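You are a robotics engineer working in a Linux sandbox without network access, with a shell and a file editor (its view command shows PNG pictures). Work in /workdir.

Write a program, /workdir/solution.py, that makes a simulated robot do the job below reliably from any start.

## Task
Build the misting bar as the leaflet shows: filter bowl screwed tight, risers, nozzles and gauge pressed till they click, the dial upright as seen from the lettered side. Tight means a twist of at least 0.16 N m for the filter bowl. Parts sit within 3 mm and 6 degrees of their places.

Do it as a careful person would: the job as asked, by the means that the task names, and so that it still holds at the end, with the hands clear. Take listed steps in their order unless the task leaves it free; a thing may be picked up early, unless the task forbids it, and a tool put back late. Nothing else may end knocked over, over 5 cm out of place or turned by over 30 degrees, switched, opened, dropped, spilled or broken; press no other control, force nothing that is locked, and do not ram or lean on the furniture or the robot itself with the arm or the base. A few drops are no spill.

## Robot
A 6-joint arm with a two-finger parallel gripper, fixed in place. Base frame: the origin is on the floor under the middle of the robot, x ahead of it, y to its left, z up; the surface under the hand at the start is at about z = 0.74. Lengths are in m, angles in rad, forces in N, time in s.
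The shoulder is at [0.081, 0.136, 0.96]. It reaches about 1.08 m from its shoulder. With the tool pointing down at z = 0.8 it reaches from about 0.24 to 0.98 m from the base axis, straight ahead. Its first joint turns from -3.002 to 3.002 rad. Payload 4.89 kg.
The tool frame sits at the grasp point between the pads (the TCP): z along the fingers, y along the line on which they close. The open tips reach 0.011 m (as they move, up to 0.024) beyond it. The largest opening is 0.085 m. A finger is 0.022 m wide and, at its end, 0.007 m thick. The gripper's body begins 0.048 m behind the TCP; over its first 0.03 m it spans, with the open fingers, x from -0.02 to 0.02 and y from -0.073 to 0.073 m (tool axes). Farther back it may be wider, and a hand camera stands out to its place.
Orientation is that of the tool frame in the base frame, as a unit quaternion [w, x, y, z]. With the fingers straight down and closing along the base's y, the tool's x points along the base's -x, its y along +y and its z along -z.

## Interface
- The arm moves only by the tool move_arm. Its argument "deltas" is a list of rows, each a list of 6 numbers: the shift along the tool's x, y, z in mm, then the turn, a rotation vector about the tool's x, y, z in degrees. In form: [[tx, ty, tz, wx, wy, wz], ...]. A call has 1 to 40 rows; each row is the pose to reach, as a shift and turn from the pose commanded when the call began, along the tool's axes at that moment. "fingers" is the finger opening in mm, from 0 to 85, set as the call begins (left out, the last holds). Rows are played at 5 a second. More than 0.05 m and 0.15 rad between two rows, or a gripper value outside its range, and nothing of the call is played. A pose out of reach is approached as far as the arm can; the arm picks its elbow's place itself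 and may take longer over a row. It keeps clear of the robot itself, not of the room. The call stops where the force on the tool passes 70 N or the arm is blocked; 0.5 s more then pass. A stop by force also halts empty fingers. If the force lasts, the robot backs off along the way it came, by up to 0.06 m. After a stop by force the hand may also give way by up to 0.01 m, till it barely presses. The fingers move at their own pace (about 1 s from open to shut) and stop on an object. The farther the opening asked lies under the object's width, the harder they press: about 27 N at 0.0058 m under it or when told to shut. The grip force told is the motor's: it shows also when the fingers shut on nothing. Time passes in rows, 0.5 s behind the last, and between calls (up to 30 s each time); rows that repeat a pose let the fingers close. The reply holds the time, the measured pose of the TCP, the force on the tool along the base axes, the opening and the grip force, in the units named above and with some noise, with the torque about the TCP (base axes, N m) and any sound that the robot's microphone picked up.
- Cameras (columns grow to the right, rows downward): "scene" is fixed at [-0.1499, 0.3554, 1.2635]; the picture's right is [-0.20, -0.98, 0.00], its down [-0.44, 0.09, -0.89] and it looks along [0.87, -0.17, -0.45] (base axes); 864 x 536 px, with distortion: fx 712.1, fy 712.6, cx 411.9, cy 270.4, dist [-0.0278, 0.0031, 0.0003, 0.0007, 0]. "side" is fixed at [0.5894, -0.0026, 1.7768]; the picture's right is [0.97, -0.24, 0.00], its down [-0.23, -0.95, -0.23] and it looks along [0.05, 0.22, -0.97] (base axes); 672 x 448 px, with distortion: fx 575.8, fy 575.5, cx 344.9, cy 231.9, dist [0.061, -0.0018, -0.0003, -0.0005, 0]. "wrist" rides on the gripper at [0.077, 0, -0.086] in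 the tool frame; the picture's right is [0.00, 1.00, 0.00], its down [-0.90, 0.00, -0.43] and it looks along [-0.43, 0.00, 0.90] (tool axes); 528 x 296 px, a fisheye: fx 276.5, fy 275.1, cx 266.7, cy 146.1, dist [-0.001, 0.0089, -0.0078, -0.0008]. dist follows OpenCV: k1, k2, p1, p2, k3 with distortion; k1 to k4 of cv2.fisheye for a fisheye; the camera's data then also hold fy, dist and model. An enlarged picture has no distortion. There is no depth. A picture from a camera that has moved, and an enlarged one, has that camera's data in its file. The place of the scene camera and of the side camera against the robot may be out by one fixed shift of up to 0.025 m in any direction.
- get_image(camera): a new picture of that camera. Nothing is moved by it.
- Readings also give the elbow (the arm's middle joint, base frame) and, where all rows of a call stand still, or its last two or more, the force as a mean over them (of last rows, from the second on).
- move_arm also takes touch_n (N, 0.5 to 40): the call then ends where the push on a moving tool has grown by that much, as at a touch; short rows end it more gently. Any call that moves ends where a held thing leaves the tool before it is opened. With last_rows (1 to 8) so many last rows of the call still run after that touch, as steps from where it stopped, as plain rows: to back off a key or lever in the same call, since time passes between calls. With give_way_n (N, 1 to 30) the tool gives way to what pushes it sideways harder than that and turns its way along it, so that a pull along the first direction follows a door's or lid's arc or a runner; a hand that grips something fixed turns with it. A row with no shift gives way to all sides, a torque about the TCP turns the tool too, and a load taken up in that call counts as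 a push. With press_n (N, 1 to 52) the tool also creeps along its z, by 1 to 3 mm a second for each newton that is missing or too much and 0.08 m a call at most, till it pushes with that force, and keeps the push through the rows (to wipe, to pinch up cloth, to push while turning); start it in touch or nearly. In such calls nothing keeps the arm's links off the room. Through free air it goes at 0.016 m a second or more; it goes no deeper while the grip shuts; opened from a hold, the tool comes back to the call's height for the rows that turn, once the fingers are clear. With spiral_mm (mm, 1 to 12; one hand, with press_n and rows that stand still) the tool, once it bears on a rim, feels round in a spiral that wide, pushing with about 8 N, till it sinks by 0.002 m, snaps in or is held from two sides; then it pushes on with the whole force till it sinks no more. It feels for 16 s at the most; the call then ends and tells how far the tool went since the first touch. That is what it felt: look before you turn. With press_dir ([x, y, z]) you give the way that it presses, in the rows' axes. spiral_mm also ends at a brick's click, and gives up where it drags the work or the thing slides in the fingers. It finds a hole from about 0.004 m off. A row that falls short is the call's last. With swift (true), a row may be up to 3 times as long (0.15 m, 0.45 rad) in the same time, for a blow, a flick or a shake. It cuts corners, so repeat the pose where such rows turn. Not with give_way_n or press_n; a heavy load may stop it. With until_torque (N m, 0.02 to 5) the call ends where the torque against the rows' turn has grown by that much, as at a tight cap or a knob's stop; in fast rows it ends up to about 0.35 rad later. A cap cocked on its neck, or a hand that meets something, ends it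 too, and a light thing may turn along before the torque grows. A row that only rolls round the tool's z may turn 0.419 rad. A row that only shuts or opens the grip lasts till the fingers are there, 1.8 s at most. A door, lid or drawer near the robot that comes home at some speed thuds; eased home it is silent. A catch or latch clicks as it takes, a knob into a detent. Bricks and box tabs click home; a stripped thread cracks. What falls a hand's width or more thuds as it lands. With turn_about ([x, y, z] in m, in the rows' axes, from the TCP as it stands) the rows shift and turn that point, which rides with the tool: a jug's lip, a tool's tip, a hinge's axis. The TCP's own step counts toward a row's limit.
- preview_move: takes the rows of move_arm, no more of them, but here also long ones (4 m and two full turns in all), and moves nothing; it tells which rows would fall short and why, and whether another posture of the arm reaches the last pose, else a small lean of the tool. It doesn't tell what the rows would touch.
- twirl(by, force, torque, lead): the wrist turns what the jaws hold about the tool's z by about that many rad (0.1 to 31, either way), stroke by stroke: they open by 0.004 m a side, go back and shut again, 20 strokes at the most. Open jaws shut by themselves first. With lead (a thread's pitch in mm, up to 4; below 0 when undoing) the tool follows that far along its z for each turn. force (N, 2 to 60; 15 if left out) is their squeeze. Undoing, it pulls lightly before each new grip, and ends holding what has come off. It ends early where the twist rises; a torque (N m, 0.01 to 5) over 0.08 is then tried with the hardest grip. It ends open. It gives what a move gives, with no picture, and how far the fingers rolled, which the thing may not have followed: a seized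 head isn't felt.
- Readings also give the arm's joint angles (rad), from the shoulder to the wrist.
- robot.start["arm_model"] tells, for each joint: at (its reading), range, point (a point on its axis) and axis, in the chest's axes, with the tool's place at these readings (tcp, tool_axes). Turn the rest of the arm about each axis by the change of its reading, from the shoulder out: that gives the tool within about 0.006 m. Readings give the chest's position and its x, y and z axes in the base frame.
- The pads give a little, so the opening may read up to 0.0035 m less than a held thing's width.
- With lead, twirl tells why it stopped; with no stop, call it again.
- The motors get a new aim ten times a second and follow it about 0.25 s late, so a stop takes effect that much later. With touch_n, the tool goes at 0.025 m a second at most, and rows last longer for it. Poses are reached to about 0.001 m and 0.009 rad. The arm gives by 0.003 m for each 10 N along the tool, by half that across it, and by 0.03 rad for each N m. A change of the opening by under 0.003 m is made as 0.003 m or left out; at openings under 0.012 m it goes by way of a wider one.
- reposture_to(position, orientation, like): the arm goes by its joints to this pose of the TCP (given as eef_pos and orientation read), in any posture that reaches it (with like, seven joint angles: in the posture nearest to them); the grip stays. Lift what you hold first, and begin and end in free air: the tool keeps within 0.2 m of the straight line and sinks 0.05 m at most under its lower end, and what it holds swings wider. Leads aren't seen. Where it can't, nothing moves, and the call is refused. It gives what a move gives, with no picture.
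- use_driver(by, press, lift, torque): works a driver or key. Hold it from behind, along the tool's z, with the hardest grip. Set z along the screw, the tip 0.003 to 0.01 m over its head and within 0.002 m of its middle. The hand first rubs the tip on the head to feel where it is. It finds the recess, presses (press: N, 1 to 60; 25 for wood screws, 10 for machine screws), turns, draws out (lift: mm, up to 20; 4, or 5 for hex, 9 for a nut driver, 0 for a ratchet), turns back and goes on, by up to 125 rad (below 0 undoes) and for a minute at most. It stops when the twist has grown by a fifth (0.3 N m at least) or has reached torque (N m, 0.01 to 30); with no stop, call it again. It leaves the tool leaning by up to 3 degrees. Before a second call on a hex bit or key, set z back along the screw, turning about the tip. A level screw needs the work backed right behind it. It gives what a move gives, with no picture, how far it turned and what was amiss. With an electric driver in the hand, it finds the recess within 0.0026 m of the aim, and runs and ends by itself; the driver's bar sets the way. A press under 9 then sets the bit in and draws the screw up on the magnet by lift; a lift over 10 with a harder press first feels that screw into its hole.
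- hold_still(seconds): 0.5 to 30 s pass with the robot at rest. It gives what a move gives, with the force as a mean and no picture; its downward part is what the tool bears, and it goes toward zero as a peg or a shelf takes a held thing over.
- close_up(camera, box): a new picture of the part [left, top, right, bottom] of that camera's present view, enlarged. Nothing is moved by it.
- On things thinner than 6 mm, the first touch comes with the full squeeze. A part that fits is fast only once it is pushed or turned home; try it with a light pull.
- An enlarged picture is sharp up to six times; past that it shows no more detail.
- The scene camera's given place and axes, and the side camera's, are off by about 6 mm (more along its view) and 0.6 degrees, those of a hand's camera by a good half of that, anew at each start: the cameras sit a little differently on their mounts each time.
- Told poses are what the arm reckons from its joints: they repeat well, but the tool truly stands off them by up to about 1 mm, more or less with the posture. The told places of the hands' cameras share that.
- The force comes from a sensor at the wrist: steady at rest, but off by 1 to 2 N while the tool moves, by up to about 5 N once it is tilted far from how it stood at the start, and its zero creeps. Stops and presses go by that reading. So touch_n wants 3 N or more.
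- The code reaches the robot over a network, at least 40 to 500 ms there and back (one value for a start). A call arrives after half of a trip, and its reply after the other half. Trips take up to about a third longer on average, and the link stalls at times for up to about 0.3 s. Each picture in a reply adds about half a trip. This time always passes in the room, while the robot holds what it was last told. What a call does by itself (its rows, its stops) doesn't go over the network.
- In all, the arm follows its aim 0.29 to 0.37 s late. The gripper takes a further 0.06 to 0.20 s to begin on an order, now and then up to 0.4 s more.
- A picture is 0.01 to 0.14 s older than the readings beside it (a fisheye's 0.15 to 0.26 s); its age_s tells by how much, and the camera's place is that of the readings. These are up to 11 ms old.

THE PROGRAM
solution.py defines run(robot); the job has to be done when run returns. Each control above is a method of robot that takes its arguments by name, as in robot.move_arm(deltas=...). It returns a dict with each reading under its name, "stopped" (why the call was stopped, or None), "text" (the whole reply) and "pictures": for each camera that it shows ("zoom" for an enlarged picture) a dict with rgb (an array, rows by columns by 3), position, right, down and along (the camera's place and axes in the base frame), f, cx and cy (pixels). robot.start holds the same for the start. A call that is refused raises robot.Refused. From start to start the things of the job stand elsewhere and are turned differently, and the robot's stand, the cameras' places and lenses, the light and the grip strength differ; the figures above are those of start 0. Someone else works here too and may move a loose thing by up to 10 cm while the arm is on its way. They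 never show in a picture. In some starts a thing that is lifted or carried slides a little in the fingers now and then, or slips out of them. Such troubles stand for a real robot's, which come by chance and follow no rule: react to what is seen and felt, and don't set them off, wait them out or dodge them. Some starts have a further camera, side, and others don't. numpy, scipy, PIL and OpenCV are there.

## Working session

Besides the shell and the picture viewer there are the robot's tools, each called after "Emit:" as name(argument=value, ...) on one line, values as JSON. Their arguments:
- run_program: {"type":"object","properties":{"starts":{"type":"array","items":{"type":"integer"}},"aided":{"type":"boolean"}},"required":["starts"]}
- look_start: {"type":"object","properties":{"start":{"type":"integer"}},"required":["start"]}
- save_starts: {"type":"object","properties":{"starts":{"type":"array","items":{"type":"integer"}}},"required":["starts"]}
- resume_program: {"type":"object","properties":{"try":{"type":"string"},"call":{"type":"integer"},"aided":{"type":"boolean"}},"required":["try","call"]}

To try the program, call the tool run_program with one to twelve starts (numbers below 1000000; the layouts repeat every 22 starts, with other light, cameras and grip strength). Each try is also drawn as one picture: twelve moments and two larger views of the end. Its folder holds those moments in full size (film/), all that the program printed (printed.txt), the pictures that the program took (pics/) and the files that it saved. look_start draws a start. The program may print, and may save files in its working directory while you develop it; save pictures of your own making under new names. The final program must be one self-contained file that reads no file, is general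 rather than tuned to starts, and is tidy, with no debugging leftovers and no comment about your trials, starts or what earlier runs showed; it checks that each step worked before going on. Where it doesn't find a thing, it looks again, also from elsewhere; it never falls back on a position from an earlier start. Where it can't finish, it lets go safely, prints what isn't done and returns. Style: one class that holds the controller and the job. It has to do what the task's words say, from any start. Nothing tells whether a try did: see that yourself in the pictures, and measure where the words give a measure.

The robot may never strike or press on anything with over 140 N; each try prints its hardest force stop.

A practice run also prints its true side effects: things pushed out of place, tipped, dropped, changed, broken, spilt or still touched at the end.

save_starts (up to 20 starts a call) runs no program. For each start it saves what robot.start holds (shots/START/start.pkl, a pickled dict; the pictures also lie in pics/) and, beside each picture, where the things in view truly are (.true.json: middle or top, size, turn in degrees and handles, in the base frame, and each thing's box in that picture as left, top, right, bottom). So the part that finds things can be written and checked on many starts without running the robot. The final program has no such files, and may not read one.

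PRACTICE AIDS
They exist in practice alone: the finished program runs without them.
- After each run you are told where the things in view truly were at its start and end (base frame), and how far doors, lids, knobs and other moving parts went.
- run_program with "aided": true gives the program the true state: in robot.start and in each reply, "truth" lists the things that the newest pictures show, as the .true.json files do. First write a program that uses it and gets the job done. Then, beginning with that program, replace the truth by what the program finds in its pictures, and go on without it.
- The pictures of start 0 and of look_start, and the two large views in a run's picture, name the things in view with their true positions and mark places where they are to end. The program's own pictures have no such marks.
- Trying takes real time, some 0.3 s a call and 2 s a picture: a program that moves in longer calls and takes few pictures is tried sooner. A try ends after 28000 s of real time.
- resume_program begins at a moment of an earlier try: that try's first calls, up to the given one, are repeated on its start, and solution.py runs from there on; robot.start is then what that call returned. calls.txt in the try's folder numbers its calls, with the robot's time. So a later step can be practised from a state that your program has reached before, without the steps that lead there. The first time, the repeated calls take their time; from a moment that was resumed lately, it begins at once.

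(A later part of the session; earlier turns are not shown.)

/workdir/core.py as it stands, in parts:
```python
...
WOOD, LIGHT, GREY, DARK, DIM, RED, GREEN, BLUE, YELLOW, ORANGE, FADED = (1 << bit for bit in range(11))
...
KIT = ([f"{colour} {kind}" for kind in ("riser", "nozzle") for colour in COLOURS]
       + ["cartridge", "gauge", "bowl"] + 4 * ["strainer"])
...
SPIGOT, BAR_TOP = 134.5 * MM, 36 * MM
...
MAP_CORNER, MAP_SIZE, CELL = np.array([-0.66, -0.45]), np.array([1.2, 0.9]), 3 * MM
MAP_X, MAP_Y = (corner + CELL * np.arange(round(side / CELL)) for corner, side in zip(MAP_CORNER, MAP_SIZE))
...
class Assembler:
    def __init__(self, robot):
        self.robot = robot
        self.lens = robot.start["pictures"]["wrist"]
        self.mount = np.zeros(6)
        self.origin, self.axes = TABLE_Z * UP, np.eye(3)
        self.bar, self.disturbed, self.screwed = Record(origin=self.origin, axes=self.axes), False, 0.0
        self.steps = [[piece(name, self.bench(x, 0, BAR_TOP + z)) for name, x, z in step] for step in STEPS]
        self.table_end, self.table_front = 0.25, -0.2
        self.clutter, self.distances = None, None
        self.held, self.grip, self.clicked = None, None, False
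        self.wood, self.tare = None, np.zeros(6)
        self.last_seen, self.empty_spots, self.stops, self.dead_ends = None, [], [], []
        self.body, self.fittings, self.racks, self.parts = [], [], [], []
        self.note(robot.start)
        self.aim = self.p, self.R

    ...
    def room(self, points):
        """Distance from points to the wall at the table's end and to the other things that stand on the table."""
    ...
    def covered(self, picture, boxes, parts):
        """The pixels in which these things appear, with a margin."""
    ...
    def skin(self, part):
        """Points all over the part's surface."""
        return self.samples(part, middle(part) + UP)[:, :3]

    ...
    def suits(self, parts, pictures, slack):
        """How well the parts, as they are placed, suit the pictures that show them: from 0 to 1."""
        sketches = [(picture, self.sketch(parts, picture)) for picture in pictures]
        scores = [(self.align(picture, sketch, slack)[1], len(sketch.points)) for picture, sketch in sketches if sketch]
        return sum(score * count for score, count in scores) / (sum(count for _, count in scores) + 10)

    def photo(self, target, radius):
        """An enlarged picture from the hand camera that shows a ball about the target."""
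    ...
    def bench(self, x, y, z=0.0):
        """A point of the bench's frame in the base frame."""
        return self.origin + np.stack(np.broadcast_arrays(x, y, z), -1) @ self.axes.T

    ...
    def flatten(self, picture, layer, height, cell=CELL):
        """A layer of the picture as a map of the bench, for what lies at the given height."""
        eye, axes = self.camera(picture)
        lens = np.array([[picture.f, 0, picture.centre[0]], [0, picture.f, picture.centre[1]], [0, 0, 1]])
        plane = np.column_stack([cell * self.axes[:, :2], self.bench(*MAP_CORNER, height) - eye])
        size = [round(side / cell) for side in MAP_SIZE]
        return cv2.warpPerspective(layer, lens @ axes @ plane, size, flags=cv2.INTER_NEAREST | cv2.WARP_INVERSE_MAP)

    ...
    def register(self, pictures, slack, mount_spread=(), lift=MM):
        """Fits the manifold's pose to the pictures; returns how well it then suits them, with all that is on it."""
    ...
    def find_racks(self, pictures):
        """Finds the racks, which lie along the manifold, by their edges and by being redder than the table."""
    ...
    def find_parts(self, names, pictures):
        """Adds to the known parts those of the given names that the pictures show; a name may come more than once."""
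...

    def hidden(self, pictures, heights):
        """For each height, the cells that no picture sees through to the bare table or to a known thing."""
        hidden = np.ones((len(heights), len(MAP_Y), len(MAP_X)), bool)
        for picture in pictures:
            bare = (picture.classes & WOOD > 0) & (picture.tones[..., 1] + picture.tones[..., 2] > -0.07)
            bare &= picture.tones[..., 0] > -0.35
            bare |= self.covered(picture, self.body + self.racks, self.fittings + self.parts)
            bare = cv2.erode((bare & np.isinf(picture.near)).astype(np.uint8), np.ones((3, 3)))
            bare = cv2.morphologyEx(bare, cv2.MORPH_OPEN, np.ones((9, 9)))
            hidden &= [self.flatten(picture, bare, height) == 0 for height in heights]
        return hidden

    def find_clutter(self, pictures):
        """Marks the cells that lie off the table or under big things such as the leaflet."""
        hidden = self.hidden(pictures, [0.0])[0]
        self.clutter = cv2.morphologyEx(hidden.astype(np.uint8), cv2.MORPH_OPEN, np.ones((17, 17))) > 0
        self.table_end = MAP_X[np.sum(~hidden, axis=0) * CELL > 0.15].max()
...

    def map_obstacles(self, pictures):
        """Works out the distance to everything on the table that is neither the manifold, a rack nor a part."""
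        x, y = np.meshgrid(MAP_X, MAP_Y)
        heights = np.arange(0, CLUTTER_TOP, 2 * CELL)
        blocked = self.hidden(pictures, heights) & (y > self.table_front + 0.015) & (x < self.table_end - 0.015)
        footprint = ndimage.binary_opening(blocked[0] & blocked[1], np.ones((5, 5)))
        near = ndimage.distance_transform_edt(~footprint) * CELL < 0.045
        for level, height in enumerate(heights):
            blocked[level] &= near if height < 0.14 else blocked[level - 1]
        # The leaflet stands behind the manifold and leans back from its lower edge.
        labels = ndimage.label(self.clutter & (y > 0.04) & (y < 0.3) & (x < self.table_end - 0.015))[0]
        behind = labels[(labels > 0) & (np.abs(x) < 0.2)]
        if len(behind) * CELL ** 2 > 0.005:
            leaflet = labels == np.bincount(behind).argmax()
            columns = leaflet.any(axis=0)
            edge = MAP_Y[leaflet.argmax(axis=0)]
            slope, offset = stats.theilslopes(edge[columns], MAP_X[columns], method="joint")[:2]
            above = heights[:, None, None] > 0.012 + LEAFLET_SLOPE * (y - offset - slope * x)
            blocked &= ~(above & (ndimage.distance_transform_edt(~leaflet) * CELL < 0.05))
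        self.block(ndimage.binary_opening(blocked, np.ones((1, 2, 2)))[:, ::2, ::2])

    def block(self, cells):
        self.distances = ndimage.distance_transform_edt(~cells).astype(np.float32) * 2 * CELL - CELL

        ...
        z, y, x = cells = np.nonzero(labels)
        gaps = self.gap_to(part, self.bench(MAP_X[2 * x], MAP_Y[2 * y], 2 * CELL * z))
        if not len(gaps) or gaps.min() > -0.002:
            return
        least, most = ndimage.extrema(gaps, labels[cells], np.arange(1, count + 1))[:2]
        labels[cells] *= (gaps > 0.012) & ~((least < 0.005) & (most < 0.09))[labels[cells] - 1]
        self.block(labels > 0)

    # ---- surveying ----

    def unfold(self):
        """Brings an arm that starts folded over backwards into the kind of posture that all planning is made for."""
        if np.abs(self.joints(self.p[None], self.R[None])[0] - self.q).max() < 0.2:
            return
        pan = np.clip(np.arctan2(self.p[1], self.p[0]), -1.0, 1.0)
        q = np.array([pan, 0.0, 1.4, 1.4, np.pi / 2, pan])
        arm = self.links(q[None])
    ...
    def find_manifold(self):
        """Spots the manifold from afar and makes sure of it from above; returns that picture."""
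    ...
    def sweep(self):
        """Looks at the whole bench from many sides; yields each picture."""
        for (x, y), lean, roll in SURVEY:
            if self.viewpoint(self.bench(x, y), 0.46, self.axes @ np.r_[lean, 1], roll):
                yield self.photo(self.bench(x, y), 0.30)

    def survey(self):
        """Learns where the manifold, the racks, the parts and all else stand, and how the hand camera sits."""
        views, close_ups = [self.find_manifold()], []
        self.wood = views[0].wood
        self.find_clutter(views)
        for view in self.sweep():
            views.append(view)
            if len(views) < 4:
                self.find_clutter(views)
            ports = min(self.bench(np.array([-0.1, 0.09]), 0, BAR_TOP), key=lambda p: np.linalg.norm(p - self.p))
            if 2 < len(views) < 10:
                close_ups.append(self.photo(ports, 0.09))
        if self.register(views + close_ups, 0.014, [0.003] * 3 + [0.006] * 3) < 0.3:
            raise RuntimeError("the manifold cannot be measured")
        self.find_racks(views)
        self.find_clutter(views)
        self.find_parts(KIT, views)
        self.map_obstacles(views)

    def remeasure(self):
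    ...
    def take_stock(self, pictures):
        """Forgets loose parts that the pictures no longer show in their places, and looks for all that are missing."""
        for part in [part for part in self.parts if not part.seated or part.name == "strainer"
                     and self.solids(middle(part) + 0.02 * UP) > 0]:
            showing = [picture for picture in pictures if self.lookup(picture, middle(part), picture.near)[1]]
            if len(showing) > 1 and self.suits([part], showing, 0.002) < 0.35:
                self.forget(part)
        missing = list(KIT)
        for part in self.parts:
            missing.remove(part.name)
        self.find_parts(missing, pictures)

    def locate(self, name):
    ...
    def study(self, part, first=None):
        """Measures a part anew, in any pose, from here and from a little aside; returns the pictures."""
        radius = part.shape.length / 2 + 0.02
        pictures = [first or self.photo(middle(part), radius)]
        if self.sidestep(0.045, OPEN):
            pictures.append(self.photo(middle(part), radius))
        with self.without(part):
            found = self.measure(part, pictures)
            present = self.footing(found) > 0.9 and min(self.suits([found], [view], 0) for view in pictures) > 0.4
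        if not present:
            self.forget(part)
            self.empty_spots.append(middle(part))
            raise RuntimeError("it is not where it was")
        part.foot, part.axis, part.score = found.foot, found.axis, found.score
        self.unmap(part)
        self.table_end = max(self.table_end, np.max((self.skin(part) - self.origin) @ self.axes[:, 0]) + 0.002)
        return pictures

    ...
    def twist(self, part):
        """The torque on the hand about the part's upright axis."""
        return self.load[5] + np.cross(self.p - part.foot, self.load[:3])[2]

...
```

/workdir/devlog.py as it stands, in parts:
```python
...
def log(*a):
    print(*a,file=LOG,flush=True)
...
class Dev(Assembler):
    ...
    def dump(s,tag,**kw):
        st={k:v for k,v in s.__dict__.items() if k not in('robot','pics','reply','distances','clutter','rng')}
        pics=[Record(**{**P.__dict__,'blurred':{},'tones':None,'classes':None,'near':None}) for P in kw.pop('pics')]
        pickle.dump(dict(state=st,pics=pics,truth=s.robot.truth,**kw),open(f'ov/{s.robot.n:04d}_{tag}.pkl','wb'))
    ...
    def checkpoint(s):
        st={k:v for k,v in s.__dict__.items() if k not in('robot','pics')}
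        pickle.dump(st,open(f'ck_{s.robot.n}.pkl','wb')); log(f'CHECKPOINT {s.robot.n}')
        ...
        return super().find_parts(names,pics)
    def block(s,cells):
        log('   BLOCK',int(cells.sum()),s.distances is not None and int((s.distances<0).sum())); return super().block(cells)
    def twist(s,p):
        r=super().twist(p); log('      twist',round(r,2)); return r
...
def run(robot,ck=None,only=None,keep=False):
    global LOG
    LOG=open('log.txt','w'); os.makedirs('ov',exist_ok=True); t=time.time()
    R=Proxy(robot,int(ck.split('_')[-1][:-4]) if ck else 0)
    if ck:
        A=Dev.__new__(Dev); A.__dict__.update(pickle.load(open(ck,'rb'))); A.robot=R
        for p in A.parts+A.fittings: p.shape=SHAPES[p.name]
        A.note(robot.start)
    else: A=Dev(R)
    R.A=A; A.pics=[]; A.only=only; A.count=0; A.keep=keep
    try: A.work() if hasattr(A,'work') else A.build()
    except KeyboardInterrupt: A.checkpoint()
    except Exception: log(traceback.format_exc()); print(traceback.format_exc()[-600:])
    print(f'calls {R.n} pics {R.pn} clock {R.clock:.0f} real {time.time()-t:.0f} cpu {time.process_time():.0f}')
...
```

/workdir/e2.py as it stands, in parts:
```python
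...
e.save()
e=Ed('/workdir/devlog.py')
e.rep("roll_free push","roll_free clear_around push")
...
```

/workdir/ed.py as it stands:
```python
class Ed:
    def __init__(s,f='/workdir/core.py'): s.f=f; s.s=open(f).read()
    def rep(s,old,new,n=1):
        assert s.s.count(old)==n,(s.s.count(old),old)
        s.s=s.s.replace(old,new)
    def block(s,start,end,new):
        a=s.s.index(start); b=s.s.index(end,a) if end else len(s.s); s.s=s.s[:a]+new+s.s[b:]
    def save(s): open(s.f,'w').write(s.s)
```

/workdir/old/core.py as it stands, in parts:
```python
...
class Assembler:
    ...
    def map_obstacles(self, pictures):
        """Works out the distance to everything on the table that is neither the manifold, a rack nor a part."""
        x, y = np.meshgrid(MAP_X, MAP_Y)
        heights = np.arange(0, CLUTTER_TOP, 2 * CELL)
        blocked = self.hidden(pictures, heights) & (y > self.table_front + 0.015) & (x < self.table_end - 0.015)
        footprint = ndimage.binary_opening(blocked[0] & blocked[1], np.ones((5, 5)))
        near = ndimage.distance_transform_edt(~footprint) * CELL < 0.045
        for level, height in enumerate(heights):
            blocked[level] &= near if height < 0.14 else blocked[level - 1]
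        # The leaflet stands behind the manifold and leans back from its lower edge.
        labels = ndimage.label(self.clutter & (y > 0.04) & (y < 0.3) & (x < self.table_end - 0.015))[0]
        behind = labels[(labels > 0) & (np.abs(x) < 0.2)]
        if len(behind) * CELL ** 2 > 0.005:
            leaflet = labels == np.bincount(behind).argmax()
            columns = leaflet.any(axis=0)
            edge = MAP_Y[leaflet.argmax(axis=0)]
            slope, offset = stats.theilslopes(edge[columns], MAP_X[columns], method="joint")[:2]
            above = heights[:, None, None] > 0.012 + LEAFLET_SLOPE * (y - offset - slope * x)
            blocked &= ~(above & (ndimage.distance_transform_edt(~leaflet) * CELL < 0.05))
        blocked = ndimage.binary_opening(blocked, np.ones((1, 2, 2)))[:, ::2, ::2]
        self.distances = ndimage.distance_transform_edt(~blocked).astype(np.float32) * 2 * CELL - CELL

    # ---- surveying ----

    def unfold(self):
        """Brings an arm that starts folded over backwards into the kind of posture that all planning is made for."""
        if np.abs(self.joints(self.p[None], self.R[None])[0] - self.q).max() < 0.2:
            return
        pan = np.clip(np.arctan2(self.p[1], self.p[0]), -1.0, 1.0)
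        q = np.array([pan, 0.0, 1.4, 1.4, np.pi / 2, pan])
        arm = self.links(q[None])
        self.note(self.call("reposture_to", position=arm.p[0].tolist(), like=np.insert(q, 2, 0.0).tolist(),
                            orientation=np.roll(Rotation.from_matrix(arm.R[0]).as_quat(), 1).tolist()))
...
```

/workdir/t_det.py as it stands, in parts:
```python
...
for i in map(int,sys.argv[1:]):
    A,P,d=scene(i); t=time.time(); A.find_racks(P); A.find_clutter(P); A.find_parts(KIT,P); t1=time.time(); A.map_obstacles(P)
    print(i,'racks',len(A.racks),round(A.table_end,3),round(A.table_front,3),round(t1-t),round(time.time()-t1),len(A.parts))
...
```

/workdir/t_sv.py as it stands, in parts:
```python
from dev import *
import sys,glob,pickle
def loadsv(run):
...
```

Emit:
run_program(starts=[3007,3016,3017,3019], aided=true)

```text
start 3007: the program ran to its end; ended at 478 s after 212 calls; force stops 0; side effects: none; picture: runs/058_start3007/film.png
truly, at the start (base frame, m): nozzle strainer middle [0.684, 0.551, 0.752], turned -1.0 degrees; nozzle strainer middle [0.452, 0.752, 0.752], turned -84.0 degrees; nozzle strainer middle [0.512, 0.263, 0.752], turned -124.0 degrees; nozzle strainer middle [0.745, 0.353, 0.752], turned 15.0 degrees; filter cartridge middle [0.596, 0.66, 0.763], turned 133.0 degrees; blue riser middle [0.359, 0.56, 0.799], turned -45.0 degrees; blue mist nozzle middle [0.559, 0.432, 0.751], turned -34.0 degrees; red riser middle [0.286, 0.634, 0.784], turned -45.0 degrees; red mist nozzle middle [0.373, 0.703, 0.751], turned -51.0 degrees; green riser middle [0.322, 0.597, 0.807], turned -45.0 degrees; green mist nozzle middle [0.313, 0.709, 0.751], turned 61.0 degrees; yellow riser middle [0.396, 0.523, 0.792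], turned -45.0 degrees; yellow mist nozzle middle [0.291, 0.53, 0.751], turned 140.0 degrees; pressure gauge middle [0.704, 0.237, 0.761], turned -159.0 degrees; filter bowl middle [0.853, 0.382, 0.762], turned -171.0 degrees; misting manifold middle [0.574, 0.529, 0.77], turned -45.0 degrees
truly, at the end (base frame, m): nozzle strainer middle [0.684, 0.551, 0.752], turned -1.0 degrees; nozzle strainer middle [0.452, 0.752, 0.752], turned -84.0 degrees; nozzle strainer middle [0.512, 0.263, 0.752], turned -124.0 degrees; nozzle strainer middle [0.745, 0.353, 0.752], turned 15.0 degrees; filter cartridge middle [0.668, 0.434, 0.809], turned 119.0 degrees; blue riser middle [0.359, 0.56, 0.799], turned -45.0 degrees; blue mist nozzle middle [0.559, 0.432, 0.751], turned -34.0 degrees; red riser middle [0.286, 0.634, 0.784], turned -45.0 degrees; red mist nozzle middle [0.373, 0.703, 0.751], turned -51.0 degrees; green riser middle [0.322, 0.597, 0.807], turned -45.0 degrees; green mist nozzle middle [0.313, 0.709, 0.751], turned 61.0 degrees; yellow riser middle [0.396, 0.523, 0.792], turned -45.0 degrees; yellow mist nozzle middle [0.291, 0.53, 0.751], turned 140.0 degrees; pressure gauge middle [0.704, 0.237, 0.761], turned -159.0 degrees; filter bowl middle [0.853, 0.382, 0.762], turned -171.0 degrees; leaflet middle [0.808, 0.669, 0.873], turned -44.0 degrees
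bowl: there is no way to grasp it
bowl: there is no way to grasp it
bowl: there is no way to grasp it
bowl: there is no way to grasp it
bowl: there is no way to grasp it
bowl: there is no way to grasp it
bowl: there is no way to grasp it
bowl: there is no way to grasp it
bowl: there is no way to grasp it
bowl: there is no way to grasp it
bowl: there is no way to grasp it
bowl: there is no way to grasp it
bowl: there is no way to grasp it
bowl: there is no way to grasp it
bowl: there is no way to grasp it
bowl: there is no way to grasp it
bowl: there is no way to grasp it
bowl: there is no way to grasp it
bowl: there is no way to grasp it
bowl: there is no way to grasp it
bowl: there is no way to grasp it
bowl: there is no way to grasp it
bowl: there is no way to grasp it
bowl: there is no way to grasp it
Not fitted: bowl, gauge, red riser, yellow riser, blue riser, green riser, strainer, strainer, strainer, strainer, red nozzle, yellow nozzle, blue nozzle, green nozzle.
calls 212 pics 105 clock 478 real 539 cpu 246

start 3016: the program ran to its end; ended at 903 s after 261 calls; force stops 0; side effects: none; picture: runs/058_start3016/film.png
truly, at the start (base frame, m): nozzle strainer middle [0.659, 0.007, 0.752], turned 25.0 degrees; nozzle strainer middle [0.58, -0.281, 0.752], turned -64.0 degrees; nozzle strainer middle [0.778, -0.471, 0.752], turned -125.0 degrees; nozzle strainer middle [0.753, -0.567, 0.752], turned -37.0 degrees; filter cartridge middle [0.498, -0.413, 0.763], turned 165.0 degrees; blue riser middle [0.55, -0.058, 0.799], turned -90.0 degrees; blue mist nozzle middle [0.447, -0.046, 0.751], turned -77.0 degrees; red riser middle [0.55, 0.046, 0.784], turned -90.0 degrees; red mist nozzle middle [0.707, -0.008, 0.751], turned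 100.0 degrees; green riser middle [0.55, -0.006, 0.807], turned -90.0 degrees; green mist nozzle middle [0.736, 0.064, 0.751], turned -160.0 degrees; yellow riser middle [0.55, -0.11, 0.792], turned -90.0 degrees; yellow mist nozzle middle [0.601, -0.039, 0.751], turned 82.0 degrees; pressure gauge middle [0.47, -0.114, 0.761], turned 152.0 degrees; filter bowl middle [0.564, -0.529, 0.762], turned 75.0 degrees; pumice jug middle [0.556, 0.191, 0.803], turned -180.0 degrees
truly, at the end (base frame, m): nozzle strainer middle [0.659, 0.007, 0.752], turned 25.0 degrees; nozzle strainer middle [0.58, -0.281, 0.752], turned -64.0 degrees; nozzle strainer middle [0.778, -0.471, 0.752], turned -125.0 degrees; nozzle strainer middle [0.753, -0.567, 0.752], turned -37.0 degrees; filter cartridge middle [0.679, -0.366, 0.809], turned 179.0 degrees; blue riser middle [0.55, -0.058, 0.799], turned -90.0 degrees; blue mist nozzle middle [0.447, -0.046, 0.751], turned -77.0 degrees; red riser middle [0.55, 0.046, 0.784], turned -90.0 degrees; red mist nozzle middle [0.707, -0.008, 0.751], turned 100.0 degrees; green riser middle [0.55, -0.006, 0.807], turned -90.0 degrees; green mist nozzle middle [0.736, 0.064, 0.751], turned -160.0 degrees; yellow riser middle [0.55, -0.11, 0.792], turned -90.0 degrees; yellow mist nozzle middle [0.601, -0.039, 0.751], turned 82.0 degrees; pressure gauge middle [0.47, -0.114, 0.761], turned 152.0 degrees; filter bowl middle [0.679, -0.366, 0.809], turned -176.0 degrees; misting manifold middle [0.679, -0.231, 0.77], turned -90.0 degrees
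gauge: there is no way to grasp it
gauge: there is no way to grasp it
gauge: there is no way to grasp it
gauge: there is no way to grasp it
gauge: there is no way to grasp it
gauge: there is no way to grasp it
gauge: there is no way to grasp it
gauge: there is no way to grasp it
gauge: there is no way to grasp it
gauge: there is no way to grasp it
gauge: there is no way to grasp it
gauge: there is no way to grasp it
gauge: there is no way to grasp it
gauge: there is no way to grasp it
gauge: there is no way to grasp it
gauge: there is no way to grasp it
gauge: there is no way to grasp it
gauge: there is no way to grasp it
gauge: there is no way to grasp it
gauge: there is no way to grasp it
gauge: there is no way to grasp it
gauge: there is no way to grasp it
gauge: there is no way to grasp it
gauge: there is no way to grasp it
Not fitted: gauge, red riser, yellow riser, blue riser, green riser, strainer, strainer, strainer, strainer, red nozzle, yellow nozzle, blue nozzle, green nozzle.
calls 261 pics 110 clock 903 real 1016 cpu 538

start 3017: the program ran to its end; ended at 970 s after 477 calls; force stops 0; side effects: none; picture: runs/058_start3017/film.png
truly, at the start (base frame, m): nozzle strainer middle [0.347, -0.737, 0.752], turned -16.0 degrees; nozzle strainer middle [0.223, -0.758, 0.752], turned 78.0 degrees; nozzle strainer middle [0.365, -0.42, 0.752], turned -66.0 degrees; nozzle strainer middle [0.26, -0.794, 0.752], turned 18.0 degrees; filter cartridge middle [0.266, -0.337, 0.763], turned -102.0 degrees; blue riser middle [0.419, -0.288, 0.799], turned -135.0 degrees; blue mist nozzle middle [0.645, -0.373, 0.751], turned -121.0 degrees; red riser middle [0.492, -0.215, 0.784], turned -135.0 degrees; red mist nozzle middle [0.345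, -0.27, 0.751], turned 91.0 degrees; green riser middle [0.455, -0.252, 0.807], turned -135.0 degrees; green mist nozzle middle [0.514, -0.305, 0.751], turned 63.0 degrees; yellow riser middle [0.382, -0.325, 0.792], turned -135.0 degrees; yellow mist nozzle middle [0.478, -0.595, 0.751], turned -20.0 degrees; pressure gauge middle [0.63, -0.278, 0.761], turned -90.0 degrees; filter bowl middle [0.125, -0.591, 0.762], turned 137.0 degrees; misting manifold middle [0.388, -0.503, 0.77], turned -135.0 degrees
truly, at the end (base frame, m): nozzle strainer middle [0.379, -0.513, 0.859], turned -14.0 degrees; nozzle strainer middle [0.495, -0.396, 0.874], turned 108.0 degrees; nozzle strainer middle [0.457, -0.435, 0.844], turned -66.0 degrees; nozzle strainer middle [0.418, -0.473, 0.889], turned 33.0 degrees; filter cartridge middle [0.292, -0.599, 0.809], turned -132.0 degrees; blue riser middle [0.496, -0.396, 0.828], turned -135.0 degrees; blue mist nozzle middle [0.496, -0.396, 0.881], turned -88.0 degrees; red riser middle [0.457, -0.434, 0.813], turned -150.0 degrees; red mist nozzle middle [0.457, -0.434, 0.851], turned -87.0 degrees; green riser middle [0.418, -0.473, 0.835], turned -150.0 degrees; green mist nozzle middle [0.418, -0.474, 0.897], turned -16.0 degrees; yellow riser middle [0.379, -0.512, 0.82], turned -149.0 degrees; yellow mist nozzle middle [0.379, -0.512, 0.866], turned 168.0 degrees; pressure gauge middle [0.338, -0.553, 0.799], turned -135.0 degrees; filter bowl middle [0.293, -0.598, 0.809], turned 145.0 degrees; misting manifold middle [0.388, -0.503, 0.77], turned -135.0 degrees
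red nozzle: the way is blocked
red nozzle: it sits badly in the fingers
red nozzle: it slipped out of the fingers
green nozzle: it slipped out of the fingers
The misting bar is built.
calls 477 pics 130 clock 970 real 837 cpu 135

start 3019: the program ran to its end; ended at 297 s after 130 calls; force stops 0; side effects: none; picture: runs/058_start3019/film.png
truly, at the start (base frame, m): nozzle strainer middle [0.798, 0.641, 0.752], turned -104.0 degrees; nozzle strainer middle [0.684, 0.574, 0.752], turned -176.0 degrees; nozzle strainer middle [0.677, 0.63, 0.752], turned 35.0 degrees; nozzle strainer middle [0.56, 0.652, 0.752], turned -135.0 degrees; filter cartridge middle [0.493, 0.528, 0.763], turned 114.0 degrees; blue riser middle [0.308, 0.6, 0.799], turned 0.0 degrees; blue mist nozzle middle [0.434, 0.538, 0.751], turned 57.0 degrees; red riser middle [0.204, 0.6, 0.784], turned 0.0 degrees; red mist nozzle middle [0.186, 0.694, 0.751], turned 113.0 degrees; green riser middle [0.256, 0.6, 0.807], turned 0.0 degrees; green mist nozzle middle [0.163, 0.532, 0.751], turned 117.0 degrees; yellow riser middle [0.36, 0.6, 0.792], turned 0.0 degrees; yellow mist nozzle middle [0.337, 0.505, 0.751], turned -23.0 degrees; pressure gauge middle [0.501, 0.832, 0.761], turned -25.0 degrees; filter bowl middle [0.757, 0.733, 0.762], turned 11.0 degrees; pumice jug middle [0.059, 0.606, 0.803], turned -90.0 degrees
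truly, at the end (base frame, m): nozzle strainer middle [0.798, 0.641, 0.752], turned -104.0 degrees; nozzle strainer middle [0.684, 0.574, 0.752], turned -176.0 degrees; nozzle strainer middle [0.677, 0.63, 0.752], turned 35.0 degrees; nozzle strainer middle [0.56, 0.652, 0.752], turned -135.0 degrees; filter cartridge middle [0.616, 0.729, 0.809], turned 129.0 degrees; blue riser middle [0.308, 0.6, 0.799], turned 0.0 degrees; blue mist nozzle middle [0.434, 0.538, 0.751], turned 57.0 degrees; red riser middle [0.204, 0.6, 0.784], turned 0.0 degrees; red mist nozzle middle [0.186, 0.694, 0.751], turned 113.0 degrees; green riser middle [0.256, 0.6, 0.807], turned 0.0 degrees; green mist nozzle middle [0.163, 0.532, 0.751], turned 117.0 degrees; yellow riser middle [0.36, 0.6, 0.792], turned 0.0 degrees; yellow mist nozzle middle [0.337, 0.505, 0.751], turned -23.0 degrees; pressure gauge middle [0.501, 0.832, 0.761], turned -25.0 degrees; filter bowl middle [0.76, 0.718, 0.762], turned -75.0 degrees; pumice jug middle [0.059, 0.606, 0.803], turned -90.0 degrees
bowl: the way is blocked
bowl: the way is blocked
bowl: the way is blocked
bowl: the way is blocked
bowl: the way is blocked
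bowl: the way is blocked
bowl: the way is blocked
bowl: the way is blocked
bowl: the way is blocked
bowl: the way is blocked
bowl: the way is blocked
bowl: the way is blocked
bowl: the way is blocked
bowl: the way is blocked
bowl: the way is blocked
bowl: the way is blocked
bowl: the way is blocked
bowl: the way is blocked
bowl: the way is blocked
bowl: the way is blocked
bowl: the way is blocked
bowl: the way is blocked
bowl: the way is blocked
bowl: the way is blocked
Not fitted: bowl, gauge, red riser, yellow riser, blue riser, green riser, strainer, strainer, strainer, strainer, red nozzle, yellow nozzle, blue nozzle, green nozzle.
calls 130 pics 61 clock 297 real 259 cpu 68
```

```bash
cd /workdir && for r in 058_start3007 058_start3016 058_start3017 058_start3019; do ./sm.sh $r | cut -c1-900; done; grep -v '^      #' runs/058_start3007/log.txt | sed -n 15,60p | cut -c1-200; echo ....; grep -v '^      #' runs/058_start3019/log.txt | sed -n 28,70p | cut -c1-200; echo ....;  grep -v '^      #' runs/058_start3016/log.txt | grep -A28 -m1 "INSTALL gauge" | cut -c1-200
```

```text
== 058_start3007
S 10 racks 2 car50 <B#74 338427 339327> <clear_around#74> <roll_free#74> [#74 there is no way to grasp it] <clear_around#78> <roll_free#78> [#78 there is no way to grasp it] <clear_around#82> <roll_free#82> [#82 there is no way to grasp it] <clear_around#86> <roll_free#86> [#86 there is no way to grasp it] <clear_around#90> <roll_free#90> [#90 there is no way to grasp it] <clear_around#94> <roll_free#94> [#94 there is no way to grasp it] <clear_around#98> <roll_free#98> [#98 there is no way to grasp it] <clear_around#102> <roll_free#102> [#102 there is no way to grasp it] bow124 <clear_around#128> <roll_free#128> [#128 there is no way to grasp it] <clear_around#132> <roll_free#132>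 [#132 there is no way to grasp it] <clear_around#136> <roll_free#136> [#136 there is no way to grasp it] <clear_around#140> <roll_free#140> [#140 there is no way to grasp it] <clear_around#144> <roll_free#144>
== 058_start3016
S 10 racks 2 car49 <B#74 328972 329823> bow186 <R> <B#123 328611 328972> <clear_around#123> <roll_free#123> [#123 there is no way to grasp it] <clear_around#127> <roll_free#127> [#127 there is no way to grasp it] <clear_around#131> <roll_free#131> [#131 there is no way to grasp it] <clear_around#135> <roll_free#135> [#135 there is no way to grasp it] <clear_around#139> <roll_free#139> [#139 there is no way to grasp it] <clear_around#143> <roll_free#143> [#143 there is no way to grasp it] <clear_around#147> <roll_free#147> [#147 there is no way to grasp it] <clear_around#151> <roll_free#151> [#151 there is no way to grasp it] gau183 <clear_around#177> <roll_free#177> [#177 there is no way to grasp it] <clear_around#181> <roll_free#181> [#181 there is no way to grasp it] <clear_around#185> <roll_free#185> [#185 there is no way to grasp it] <clear_around#189> <roll_free#189> [#189 there is 
== 058_start3017
S 10 racks 2 car53 <B#74 315463 316354> bow211 <R> <B#144 315066 315463> gau57 rris31 yris30 bris27 gris29 str31 str28 str44 str30 <B#303 314972 315066> [#312 the way is blocked] [#313 it sits badly in the fingers] <set_aside#314> <R> [#340 it slipped out of the fingers] rnoz142 ynoz69 bnoz46 [#435 it slipped out of the fingers] gnoz100
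== 058_start3019
S 10 racks 2 car52 <B#74 337411 338299> <clear_around#74> <roll_free#74> <C#80 3.0 [-12. 3.] 0 85> [#84 the way is blocked] [#84 the way is blocked] [#84 the way is blocked] [#84 the way is blocked] [#84 the way is blocked] [#84 the way is blocked] [#84 the way is blocked] [#84 the way is blocked] bow89 [#106 the way is blocked] [#106 the way is blocked] [#106 the way is blocked] [#106 the way is blocked] [#106 the way is blocked] [#106 the way is blocked] [#106 the way is blocked] [#106 the way is blocked] bow0 [#128 the way is blocked] [#128 the way is blocked] [#128 the way is blocked] [#128 the way is blocked] [#128 the way is blocked] [#128 the way is blocked] [#128 the way is blocked] [#128 the way is blocked] bow0
CHECKPOINT 33
INSTALL cartridge foot[134.5  -0.   46. ] ax[0. 0. 1.] sc0.00
  > locate
  > pick
   plan merit 0.85 phi 15 tilt 15 open 38  0.2s
   study cartridge foot[-77.7 107.4   0.3] ax[-0. -0.  1.] sc0.80 err[-3.1 -0.1 -0.6] 0d
   plan merit 0.93 phi 15 tilt 15 open 38  0.2s
  > clasp
  > insert
  > bring
   grip cartridge foot[134.2  -0.2  80.3] ax[-0.01  0.01  1.  ] sc0.80 was err[-2.   1.5 -0.6] 1d moved [0. 0. 0.] phi 14.9 err[-2.   1.5 -0.6] 1d | still 0.85 best 0.84 err[-2.4  0.2  0.5] 1d
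  > secure
  > release
DONE cartridge 50s
CHECKPOINT 49
INSTALL bowl foot[134.5  -0.   36. ] ax[0. 0. 1.] sc0.00
  > locate
  > take_stock
  > pick
   plan None 2.3s
   BLOCK 338427 339327
   study bowl foot[320.9 119.7  23.8] ax[-0.59 -0.8  -0.03] sc0.60 err[-2.4  0.8 -0.3] 0d
   plan None 3.9s
  > clear_around
  > roll_free
  ! pick there is no way to grasp it
  > back_off
  > locate
  > pick
   plan None 3.1s
   study bowl foot[321.2 120.   23.8] ax[-0.6  -0.8  -0.03] sc0.59 err[-2.3  1.3 -0.3] 1d
   plan None 3.6s
  > clear_around
  > roll_free
  ! pick there is no way to grasp it
  > back_off
  > locate
  > pick
   plan None 3.5s
   study bowl foot[321.3 120.2  23.8] ax[-0.6  -0.8  -0.03] sc0.60 err[-2.2  1.5 -0.3] 1d
   plan None 3.6s
  > clear_around
  > roll_free
  ! pick there is no way to grasp it
  > back_off
  > locate
....
DONE cartridge 52s
CHECKPOINT 49
INSTALL bowl foot[134.5   0.   36. ] ax[0. 0. 1.] sc0.00
  > locate
  > take_stock
  > pick
   plan None 2.0s
   BLOCK 337411 338299
   study bowl foot[242.4  -3.1  24.4] ax[ 0.98  0.19 -0.03] sc0.67 err[ 0.1 -0.7 -0.3] 0d
   plan None 2.8s
  > clear_around
  > roll_free
   plan merit -0.08 phi 135 tilt 43 open 59 VIA bowl foot[  32.8 -169.4   22.3] ax[-0.63 -0.78  0.  ] sc0.00 0.5s
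   CRAMPED 3.0 [-12.   3.] 0 85
   study bowl foot[245.7 -18.7  24.4] ax[ 0.98  0.2  -0.04] sc0.71 err[ 0.4 -0.9 -0.3] 87d
   plan merit -0.18 phi -135 tilt 45 open 59 VIA bowl foot[  32.8 -169.4   22.3] ax[-0.63 -0.78  0.  ] sc0.00 0.8s
  ! pick the way is blocked
  > back_off
  > locate
  > pick
   plan merit -0.41 phi 135 tilt 50 open 59 VIA bowl foot[  32.8 -169.4   22.3] ax[-0.63 -0.78  0.  ] sc0.00 0.8s
  ! pick the way is blocked
  > back_off
  > locate
  > pick
   plan merit -0.48 phi -135 tilt 45 open 59 VIA bowl foot[  32.8 -169.4   22.3] ax[-0.63 -0.78  0.  ] sc0.00 0.9s
  ! pick the way is blocked
  > back_off
  > locate
  > pick
   plan merit -0.71 phi 135 tilt 50 open 59 VIA bowl foot[  32.8 -169.4   22.3] ax[-0.63 -0.78  0.  ] sc0.00 0.9s
  ! pick the way is blocked
  > back_off
  > locate
  > pick
   plan merit -0.78 phi -135 tilt 45 open 59 VIA bowl foot[  32.8 -169.4   22.3] ax[-0.63 -0.78  0.  ] sc0.00 0.7s
  ! pick the way is blocked
  > back_off
  > locate
  > pick
   plan merit -1.01 phi 135 tilt 50 open 59 VIA bowl foot[  32.8 -169.4   22.3] ax[-0.63 -0.78  0.  ] sc0.00 0.9s
  ! pick the way is blocked
  > back_off
....
INSTALL gauge foot[70.5 -0.  38. ] ax[0. 0. 1.] sc0.00
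   register 0.54
REMEASURE [-0.2 -0.9 -0. ] -0.31 truth (array([0.7, 0.5]), -90.0, np.float64(-90.3)) 11
  > locate
  > pick
   plan None 10.1s
   BLOCK 328611 328972
   study gauge foot[-117.8 -210.2   -0.1] ax[-0. -0.  1.] sc0.92 err[-1.3 -1.  -0.9] 0d
   plan None 8.2s
  > clear_around
  > roll_free
  ! pick there is no way to grasp it
  > back_off
  > locate
  > pick
   plan None 8.6s
   study gauge foot[-117.8 -210.2   -0.1] ax[-0. -0.  1.] sc0.92 err[-1.3 -0.9 -0.9] 0d
   plan None 8.6s
  > clear_around
  > roll_free
  ! pick there is no way to grasp it
  > back_off
  > locate
  > pick
   plan None 8.4s
   study gauge foot[-117.9 -210.1    0.1] ax[-0. -0.  1.] sc0.90 err[-1.4 -0.9 -0.7] 0d
   plan None 9.1s
  > clear_around
  > roll_free
```

```bash
cd /workdir && export OMP_NUM_THREADS=1 && python3 - <<'E'
from ed import Ed
e=Ed()
e.rep('''    def hidden(self, pictures, heights):
        """For each height, the cells that no picture sees through to the bare table or to a known thing."""
        hidden = np.ones((len(heights), len(MAP_Y), len(MAP_X)), bool)
        for picture in pictures:
            bare = (picture.classes & WOOD > 0) & (picture.tones[..., 1] + picture.tones[..., 2] > -0.07)
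            bare &= picture.tones[..., 0] > -0.35
            bare |= self.covered(picture, self.body + self.racks, self.fittings + self.parts)
            bare = cv2.erode((bare & np.isinf(picture.near)).astype(np.uint8), np.ones((3, 3)))
            bare = cv2.morphologyEx(bare, cv2.MORPH_OPEN, np.ones((9, 9)))
            hidden &= [self.flatten(picture, bare, height) == 0 for height in heights]
        return hidden

    def find_clutter(self, pictures):
        """Marks the cells that lie off the table or under big things such as the leaflet."""
        hidden = self.hidden(pictures, [0.0])[0]
''','''    def mark_known(self):
        """Marks the pixels in which the survey's views show the bare table or a known thing."""
        for view in self.views:
            view.known = (view.classes & WOOD > 0) & (view.tones[..., 1] + view.tones[..., 2] > -0.07)
            view.known &= view.tones[..., 0] > -0.35
            view.known |= self.covered(view, self.body + self.racks, self.fittings + self.parts)

    def hidden(self, heights):
        """For each height, the cells that no view of the survey sees through to something known."""
        hidden = np.ones((len(heights), len(MAP_Y), len(MAP_X)), bool)
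        for view in self.views:
            known = cv2.erode((view.known & np.isinf(view.near)).astype(np.uint8), np.ones((3, 3)))
            known = cv2.morphologyEx(known, cv2.MORPH_OPEN, np.ones((9, 9)))
            hidden &= [self.flatten(view, known, height) == 0 for height in heights]
        return hidden

    def find_clutter(self):
        """Marks the cells that lie off the table or under big things such as the leaflet."""
        self.mark_known()
        hidden = self.hidden([0.0])[0]
''')
e.rep("def map_obstacles(self, pictures):","def map_obstacles(self):")
e.rep("self.hidden(pictures, heights) &","self.hidden(heights) &")
e.block("        self.block(ndimage.binary_opening(blocked","    # ---- surveying ----",'''        blocked = ndimage.binary_opening(blocked, np.ones((1, 2, 2)))[:, ::2, ::2]
        self.distances = ndimage.distance_transform_edt(~blocked).astype(np.float32) * 2 * CELL - CELL

    def unmap(self, parts):
        """Takes parts off the map of obstacles that stood there during the survey but were not recognised then."""
        parts = [part for part in parts if self.room(self.skin(part)).min() < 0
                 and self.suits([part], self.views, 0.004) > 0.45]
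        if parts:
            for view in self.views:
                view.known |= self.covered(view, [], parts)
            self.map_obstacles()

''')
e.rep('''        views, close_ups = [self.find_manifold()], []
        self.wood = views[0].wood
        self.find_clutter(views)
        for view in self.sweep():
            views.append(view)
            if len(views) < 4:
                self.find_clutter(views)
            ports = min(self.bench(np.array([-0.1, 0.09]), 0, BAR_TOP), key=lambda p: np.linalg.norm(p - self.p))
            if 2 < len(views) < 10:
                close_ups.append(self.photo(ports, 0.09))
        if self.register(views + close_ups, 0.014, [0.003] * 3 + [0.006] * 3) < 0.3:
            raise RuntimeError("the manifold cannot be measured")
        self.find_racks(views)
        self.find_clutter(views)
        self.find_parts(KIT, views)
        self.map_obstacles(views)
''','''        self.views, close_ups = [self.find_manifold()], []
        self.wood = self.views[0].wood
        self.find_clutter()
        for view in self.sweep():
            self.views.append(view)
            if len(self.views) < 4:
                self.find_clutter()
            ports = min(self.bench(np.array([-0.1, 0.09]), 0, BAR_TOP), key=lambda p: np.linalg.norm(p - self.p))
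            if 2 < len(self.views) < 10:
                close_ups.append(self.photo(ports, 0.09))
        if self.register(self.views + close_ups, 0.014, [0.003] * 3 + [0.006] * 3) < 0.3:
            raise RuntimeError("the manifold cannot be measured")
        self.find_racks(self.views)
        self.find_clutter()
        self.find_parts(KIT, self.views)
        self.mark_known()
        self.map_obstacles()
''')
e.rep("self.clutter, self.distances = None, None","self.views, self.clutter, self.distances = [], None, None")
e.rep('''        self.find_parts(missing, pictures)
''','''        known = len(self.parts)
        self.find_parts(missing, pictures)
        self.unmap(self.parts[known:])
''')
e.rep("        self.unmap(part)\n","        self.unmap([part])\n")
e.save()
d=Ed('/workdir/devlog.py')
d.block("    def block(s,cells):","    def twist(s,p):",'''    def map_obstacles(s):
        b=s.distances is not None and int((s.distances<0).sum()); t=time.process_time(); super().map_obstacles(); log('   BLOCK',int((s.distances<0).sum()),b,round(time.process_time()-t,1))
''')
d.rep("'distances','clutter','rng')","'distances','clutter','rng','views')")
d.rep("if k not in('robot','pics')}","if k not in('robot','pics','views')}")
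d.rep("A.robot=R\n","A.robot=R; A.views=[]\n")
d.save()
t=Ed('/workdir/t_det.py')
t.rep("A.find_clutter(P); A.find_parts(KIT,P); t1=time.time(); A.map_obstacles(P)","A.views=P; A.find_clutter(); A.find_parts(KIT,P); t1=time.time(); A.mark_known(); A.map_obstacles(); A.views=[]")
t.save()
E
awk 'length>120' core.py; grep -n "find_clutter\|map_obstacles\|self.block" core.py
cat > t_sv4.py <<'E'
from t_sv import *
for run in sys.argv[1:]:
    A,P,d=loadsv(run); A.views=P; A.find_parts(KIT,P); A.mark_known(); A.map_obstacles(); n0=(A.distances<0).sum()
    print(run,[ (p.name,round(float(A.room(A.skin(p)).min()*1e3),1)) for p in A.parts if A.room(A.skin(p)).min()<0.01])
    allp=A.parts; miss=[p for p in allp if p.name in('bowl','gauge','green riser','red nozzle','cartridge')]+allp[-1:]
    A.parts=[p for p in allp if not any(p is m for m in miss)]; A.mark_known(); A.map_obstacles(); n1=(A.distances<0).sum()
    print([ (p.name,round(float(A.room(A.skin(p)).min()*1e3),1),round(A.suits([p],P,0.004),2)) for p in miss])
    A.parts=allp; t=time.time(); A.unmap(miss); print(n0,n1,(A.distances<0).sum(),round(time.time()-t,1))
E
(python3 t_sv4.py 057_start3007 057_start3016 > /tmp/a.txt &  python3 t_sv4.py 057_start3019 057_start3017 > /tmp/b.txt; wait); cat /tmp/a.txt /tmp/b.txt
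```

```text
923:    def find_clutter(self):
931:    def map_obstacles(self):
960:            self.map_obstacles()
1012:        self.find_clutter()
1016:                self.find_clutter()
1023:        self.find_clutter()
1026:        self.map_obstacles()
057_start3007 []
[('green riser', 96.1, np.float64(0.89)), ('red nozzle', -3.0, np.float64(0.77)), ('cartridge', -3.0, np.float64(0.72)), ('gauge', -3.0, np.float64(0.86)), ('bowl', -3.0, np.float64(0.68)), ('strainer', 70.0, np.float64(0.7))]
318475 335835 318475 1.3
057_start3016 []
[('green riser', 86.2, np.float64(0.95)), ('red nozzle', -3.0, np.float64(0.84)), ('cartridge', -3.0, np.float64(0.75)), ('gauge', -3.0, np.float64(0.89)), ('bowl', -3.0, np.float64(0.64)), ('strainer', -3.0, np.float64(0.79))]
319182 330834 319182 1.1
057_start3019 []
[('green riser', 88.6, np.float64(0.91)), ('red nozzle', -3.0, np.float64(0.86)), ('cartridge', -3.0, np.float64(0.77)), ('gauge', -3.0, np.float64(0.91)), ('bowl', -3.0, np.float64(0.81)), ('strainer', 37.5, np.float64(0.8))]
330993 338559 330993 1.0
057_start3017 []
[('green riser', 78.4, np.float64(0.92)), ('red nozzle', -3.0, np.float64(0.85)), ('cartridge', -3.0, np.float64(0.75)), ('gauge', -3.0, np.float64(0.87)), ('bowl', -3.0, np.float64(0.69)), ('strainer', 57.8, np.float64(0.76))]
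310878 318099 310878 1.4
```

Emit:
run_program(starts=[3007,3016,3019], aided=true)

```text
start 3007: the program ran to its end; ended at 803 s after 413 calls; force stops 0; side effects: none; picture: runs/059_start3007/film.png
truly, at the start (base frame, m): nozzle strainer middle [0.684, 0.551, 0.752], turned -1.0 degrees; nozzle strainer middle [0.452, 0.752, 0.752], turned -84.0 degrees; nozzle strainer middle [0.512, 0.263, 0.752], turned -124.0 degrees; nozzle strainer middle [0.745, 0.353, 0.752], turned 15.0 degrees; filter cartridge middle [0.596, 0.66, 0.763], turned 133.0 degrees; blue riser middle [0.359, 0.56, 0.799], turned -45.0 degrees; blue mist nozzle middle [0.559, 0.432, 0.751], turned -34.0 degrees; red riser middle [0.286, 0.634, 0.784], turned -45.0 degrees; red mist nozzle middle [0.373, 0.703, 0.751], turned -51.0 degrees; green riser middle [0.322, 0.597, 0.807], turned -45.0 degrees; green mist nozzle middle [0.313, 0.709, 0.751], turned 61.0 degrees; yellow riser middle [0.396, 0.523, 0.792], turned -45.0 degrees; yellow mist nozzle middle [0.291, 0.53, 0.751], turned 140.0 degrees; pressure gauge middle [0.704, 0.237, 0.761], turned -159.0 degrees; filter bowl middle [0.853, 0.382, 0.762], turned -171.0 degrees; misting manifold middle [0.574, 0.529, 0.77], turned -45.0 degrees
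truly, at the end (base frame, m): nozzle strainer middle [0.582, 0.521, 0.859], turned -1.0 degrees; nozzle strainer middle [0.544, 0.56, 0.889], turned -100.0 degrees; nozzle strainer middle [0.505, 0.599, 0.844], turned -94.0 degrees; nozzle strainer middle [0.466, 0.637, 0.874], turned 49.0 degrees; filter cartridge middle [0.669, 0.434, 0.809], turned 119.0 degrees; blue riser middle [0.466, 0.637, 0.828], turned -44.0 degrees; blue mist nozzle middle [0.466, 0.637, 0.881], turned -83.0 degrees; red riser middle [0.505, 0.598, 0.813], turned -61.0 degrees; red mist nozzle middle [0.505, 0.598, 0.851], turned -93.0 degrees; green riser middle [0.544, 0.559, 0.835], turned -59.0 degrees; green mist nozzle middle [0.544, 0.559, 0.896], turned -166.0 degrees; yellow riser middle [0.583, 0.521, 0.82], turned -60.0 degrees; yellow mist nozzle middle [0.583, 0.52, 0.866], turned -101.0 degrees; pressure gauge middle [0.624, 0.48, 0.799], turned -46.0 degrees; filter bowl middle [0.669, 0.434, 0.809], turned 157.0 degrees; misting manifold middle [0.574, 0.529, 0.77], turned -45.0 degrees
The misting bar is built.
calls 413 pics 106 clock 803 real 1050 cpu 91

start 3016: the program ran to its end; ended at 956 s after 495 calls; force stops 0; side effects: none; picture: runs/059_start3016/film.png
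truly, at the start (base frame, m): nozzle strainer middle [0.659, 0.007, 0.752], turned 25.0 degrees; nozzle strainer middle [0.58, -0.281, 0.752], turned -64.0 degrees; nozzle strainer middle [0.778, -0.471, 0.752], turned -125.0 degrees; nozzle strainer middle [0.753, -0.567, 0.752], turned -37.0 degrees; filter cartridge middle [0.498, -0.413, 0.763], turned 165.0 degrees; blue riser middle [0.55, -0.058, 0.799], turned -90.0 degrees; blue mist nozzle middle [0.447, -0.046, 0.751], turned -77.0 degrees; red riser middle [0.55, 0.046, 0.784], turned -90.0 degrees; red mist nozzle middle [0.707, -0.008, 0.751], turned 100.0 degrees; green riser middle [0.55, -0.006, 0.807], turned -90.0 degrees; green mist nozzle middle [0.736, 0.064, 0.751], turned -160.0 degrees; yellow riser middle [0.55, -0.11, 0.792], turned -90.0 degrees; yellow mist nozzle middle [0.601, -0.039, 0.751], turned 82.0 degrees; pressure gauge middle [0.47, -0.114, 0.761], turned 152.0 degrees; filter bowl middle [0.564, -0.529, 0.762], turned 75.0 degrees; pumice jug middle [0.556, 0.191, 0.803], turned -180.0 degrees
truly, at the end (base frame, m): nozzle strainer middle [0.68, -0.189, 0.889], turned 13.0 degrees; nozzle strainer middle [0.68, -0.133, 0.844], turned -58.0 degrees; nozzle strainer middle [0.68, -0.243, 0.859], turned -125.0 degrees; nozzle strainer middle [0.68, -0.078, 0.874], turned -6.0 degrees; filter cartridge middle [0.68, -0.365, 0.809], turned 179.0 degrees; blue riser middle [0.68, -0.079, 0.828], turned -90.0 degrees; blue mist nozzle middle [0.68, -0.079, 0.881], turned -173.0 degrees; red riser middle [0.68, -0.134, 0.813], turned 48.0 degrees; red mist nozzle middle [0.68, -0.133, 0.851], turned -152.0 degrees; green riser middle [0.68, -0.189, 0.835], turned -104.0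 degrees; green mist nozzle middle [0.68, -0.188, 0.896], turned 134.0 degrees; yellow riser middle [0.68, -0.244, 0.82], turned -90.0 degrees; yellow mist nozzle middle [0.679, -0.243, 0.866], turned 65.0 degrees; pressure gauge middle [0.68, -0.302, 0.799], turned -92.0 degrees; filter bowl middle [0.68, -0.366, 0.809], turned -151.0 degrees; misting manifold middle [0.68, -0.231, 0.77], turned -90.0 degrees
red riser: it slipped out of the fingers
yellow nozzle: it slipped out of the fingers
The misting bar is built.
calls 495 pics 137 clock 956 real 1251 cpu 116

start 3019: the program ran to its end; ended at 1022 s after 476 calls; force stops 0; side effects: none; picture: runs/059_start3019/film.png
truly, at the start (base frame, m): nozzle strainer middle [0.798, 0.641, 0.752], turned -104.0 degrees; nozzle strainer middle [0.684, 0.574, 0.752], turned -176.0 degrees; nozzle strainer middle [0.677, 0.63, 0.752], turned 35.0 degrees; nozzle strainer middle [0.56, 0.652, 0.752], turned -135.0 degrees; filter cartridge middle [0.493, 0.528, 0.763], turned 114.0 degrees; blue riser middle [0.308, 0.6, 0.799], turned 0.0 degrees; blue mist nozzle middle [0.434, 0.538, 0.751], turned 57.0 degrees; red riser middle [0.204, 0.6, 0.784], turned 0.0 degrees; red mist nozzle middle [0.186, 0.694, 0.751], turned 113.0 degrees; green riser middle [0.256, 0.6, 0.807], turned 0.0 degrees; green mist nozzle middle [0.163, 0.532, 0.751], turned 117.0 degrees; yellow riser middle [0.36, 0.6, 0.792], turned 0.0 degrees; yellow mist nozzle middle [0.337, 0.505, 0.751], turned -23.0 degrees; pressure gauge middle [0.501, 0.832, 0.761], turned -25.0 degrees; filter bowl middle [0.757, 0.733, 0.762], turned 11.0 degrees; pumice jug middle [0.059, 0.606, 0.803], turned -90.0 degrees
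truly, at the end (base frame, m): nozzle strainer middle [0.44, 0.73, 0.889], turned -31.0 degrees; nozzle strainer middle [0.385, 0.73, 0.844], turned -145.0 degrees; nozzle strainer middle [0.33, 0.73, 0.874], turned 65.0 degrees; nozzle strainer middle [0.495, 0.73, 0.859], turned -135.0 degrees; filter cartridge middle [0.617, 0.729, 0.809], turned 137.0 degrees; blue riser middle [0.329, 0.73, 0.828], turned 0.0 degrees; blue mist nozzle middle [0.329, 0.73, 0.881], turned -93.0 degrees; red riser middle [0.384, 0.73, 0.813], turned -16.0 degrees; red mist nozzle middle [0.384, 0.73, 0.851], turned -82.0 degrees; green riser middle [0.439, 0.73, 0.835], turned 1.0 degrees; green mist nozzle middle [0.439, 0.73, 0.896], turned -140.0 degrees; yellow riser middle [0.494, 0.73, 0.82], turned 0.0 degrees; yellow mist nozzle middle [0.494, 0.73, 0.866], turned -113.0 degrees; pressure gauge middle [0.552, 0.73, 0.799], turned 0.0 degrees; filter bowl middle [0.616, 0.729, 0.809], turned -132.0 degrees; misting manifold middle [0.482, 0.73, 0.77], turned 0.0 degrees
cartridge: the fingers did not close on it
cartridge: it is not where it was
strainer: it is not where it was
strainer: it slipped out of the fingers
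The misting bar is built.
calls 476 pics 122 clock 1022 real 1285 cpu 121
```

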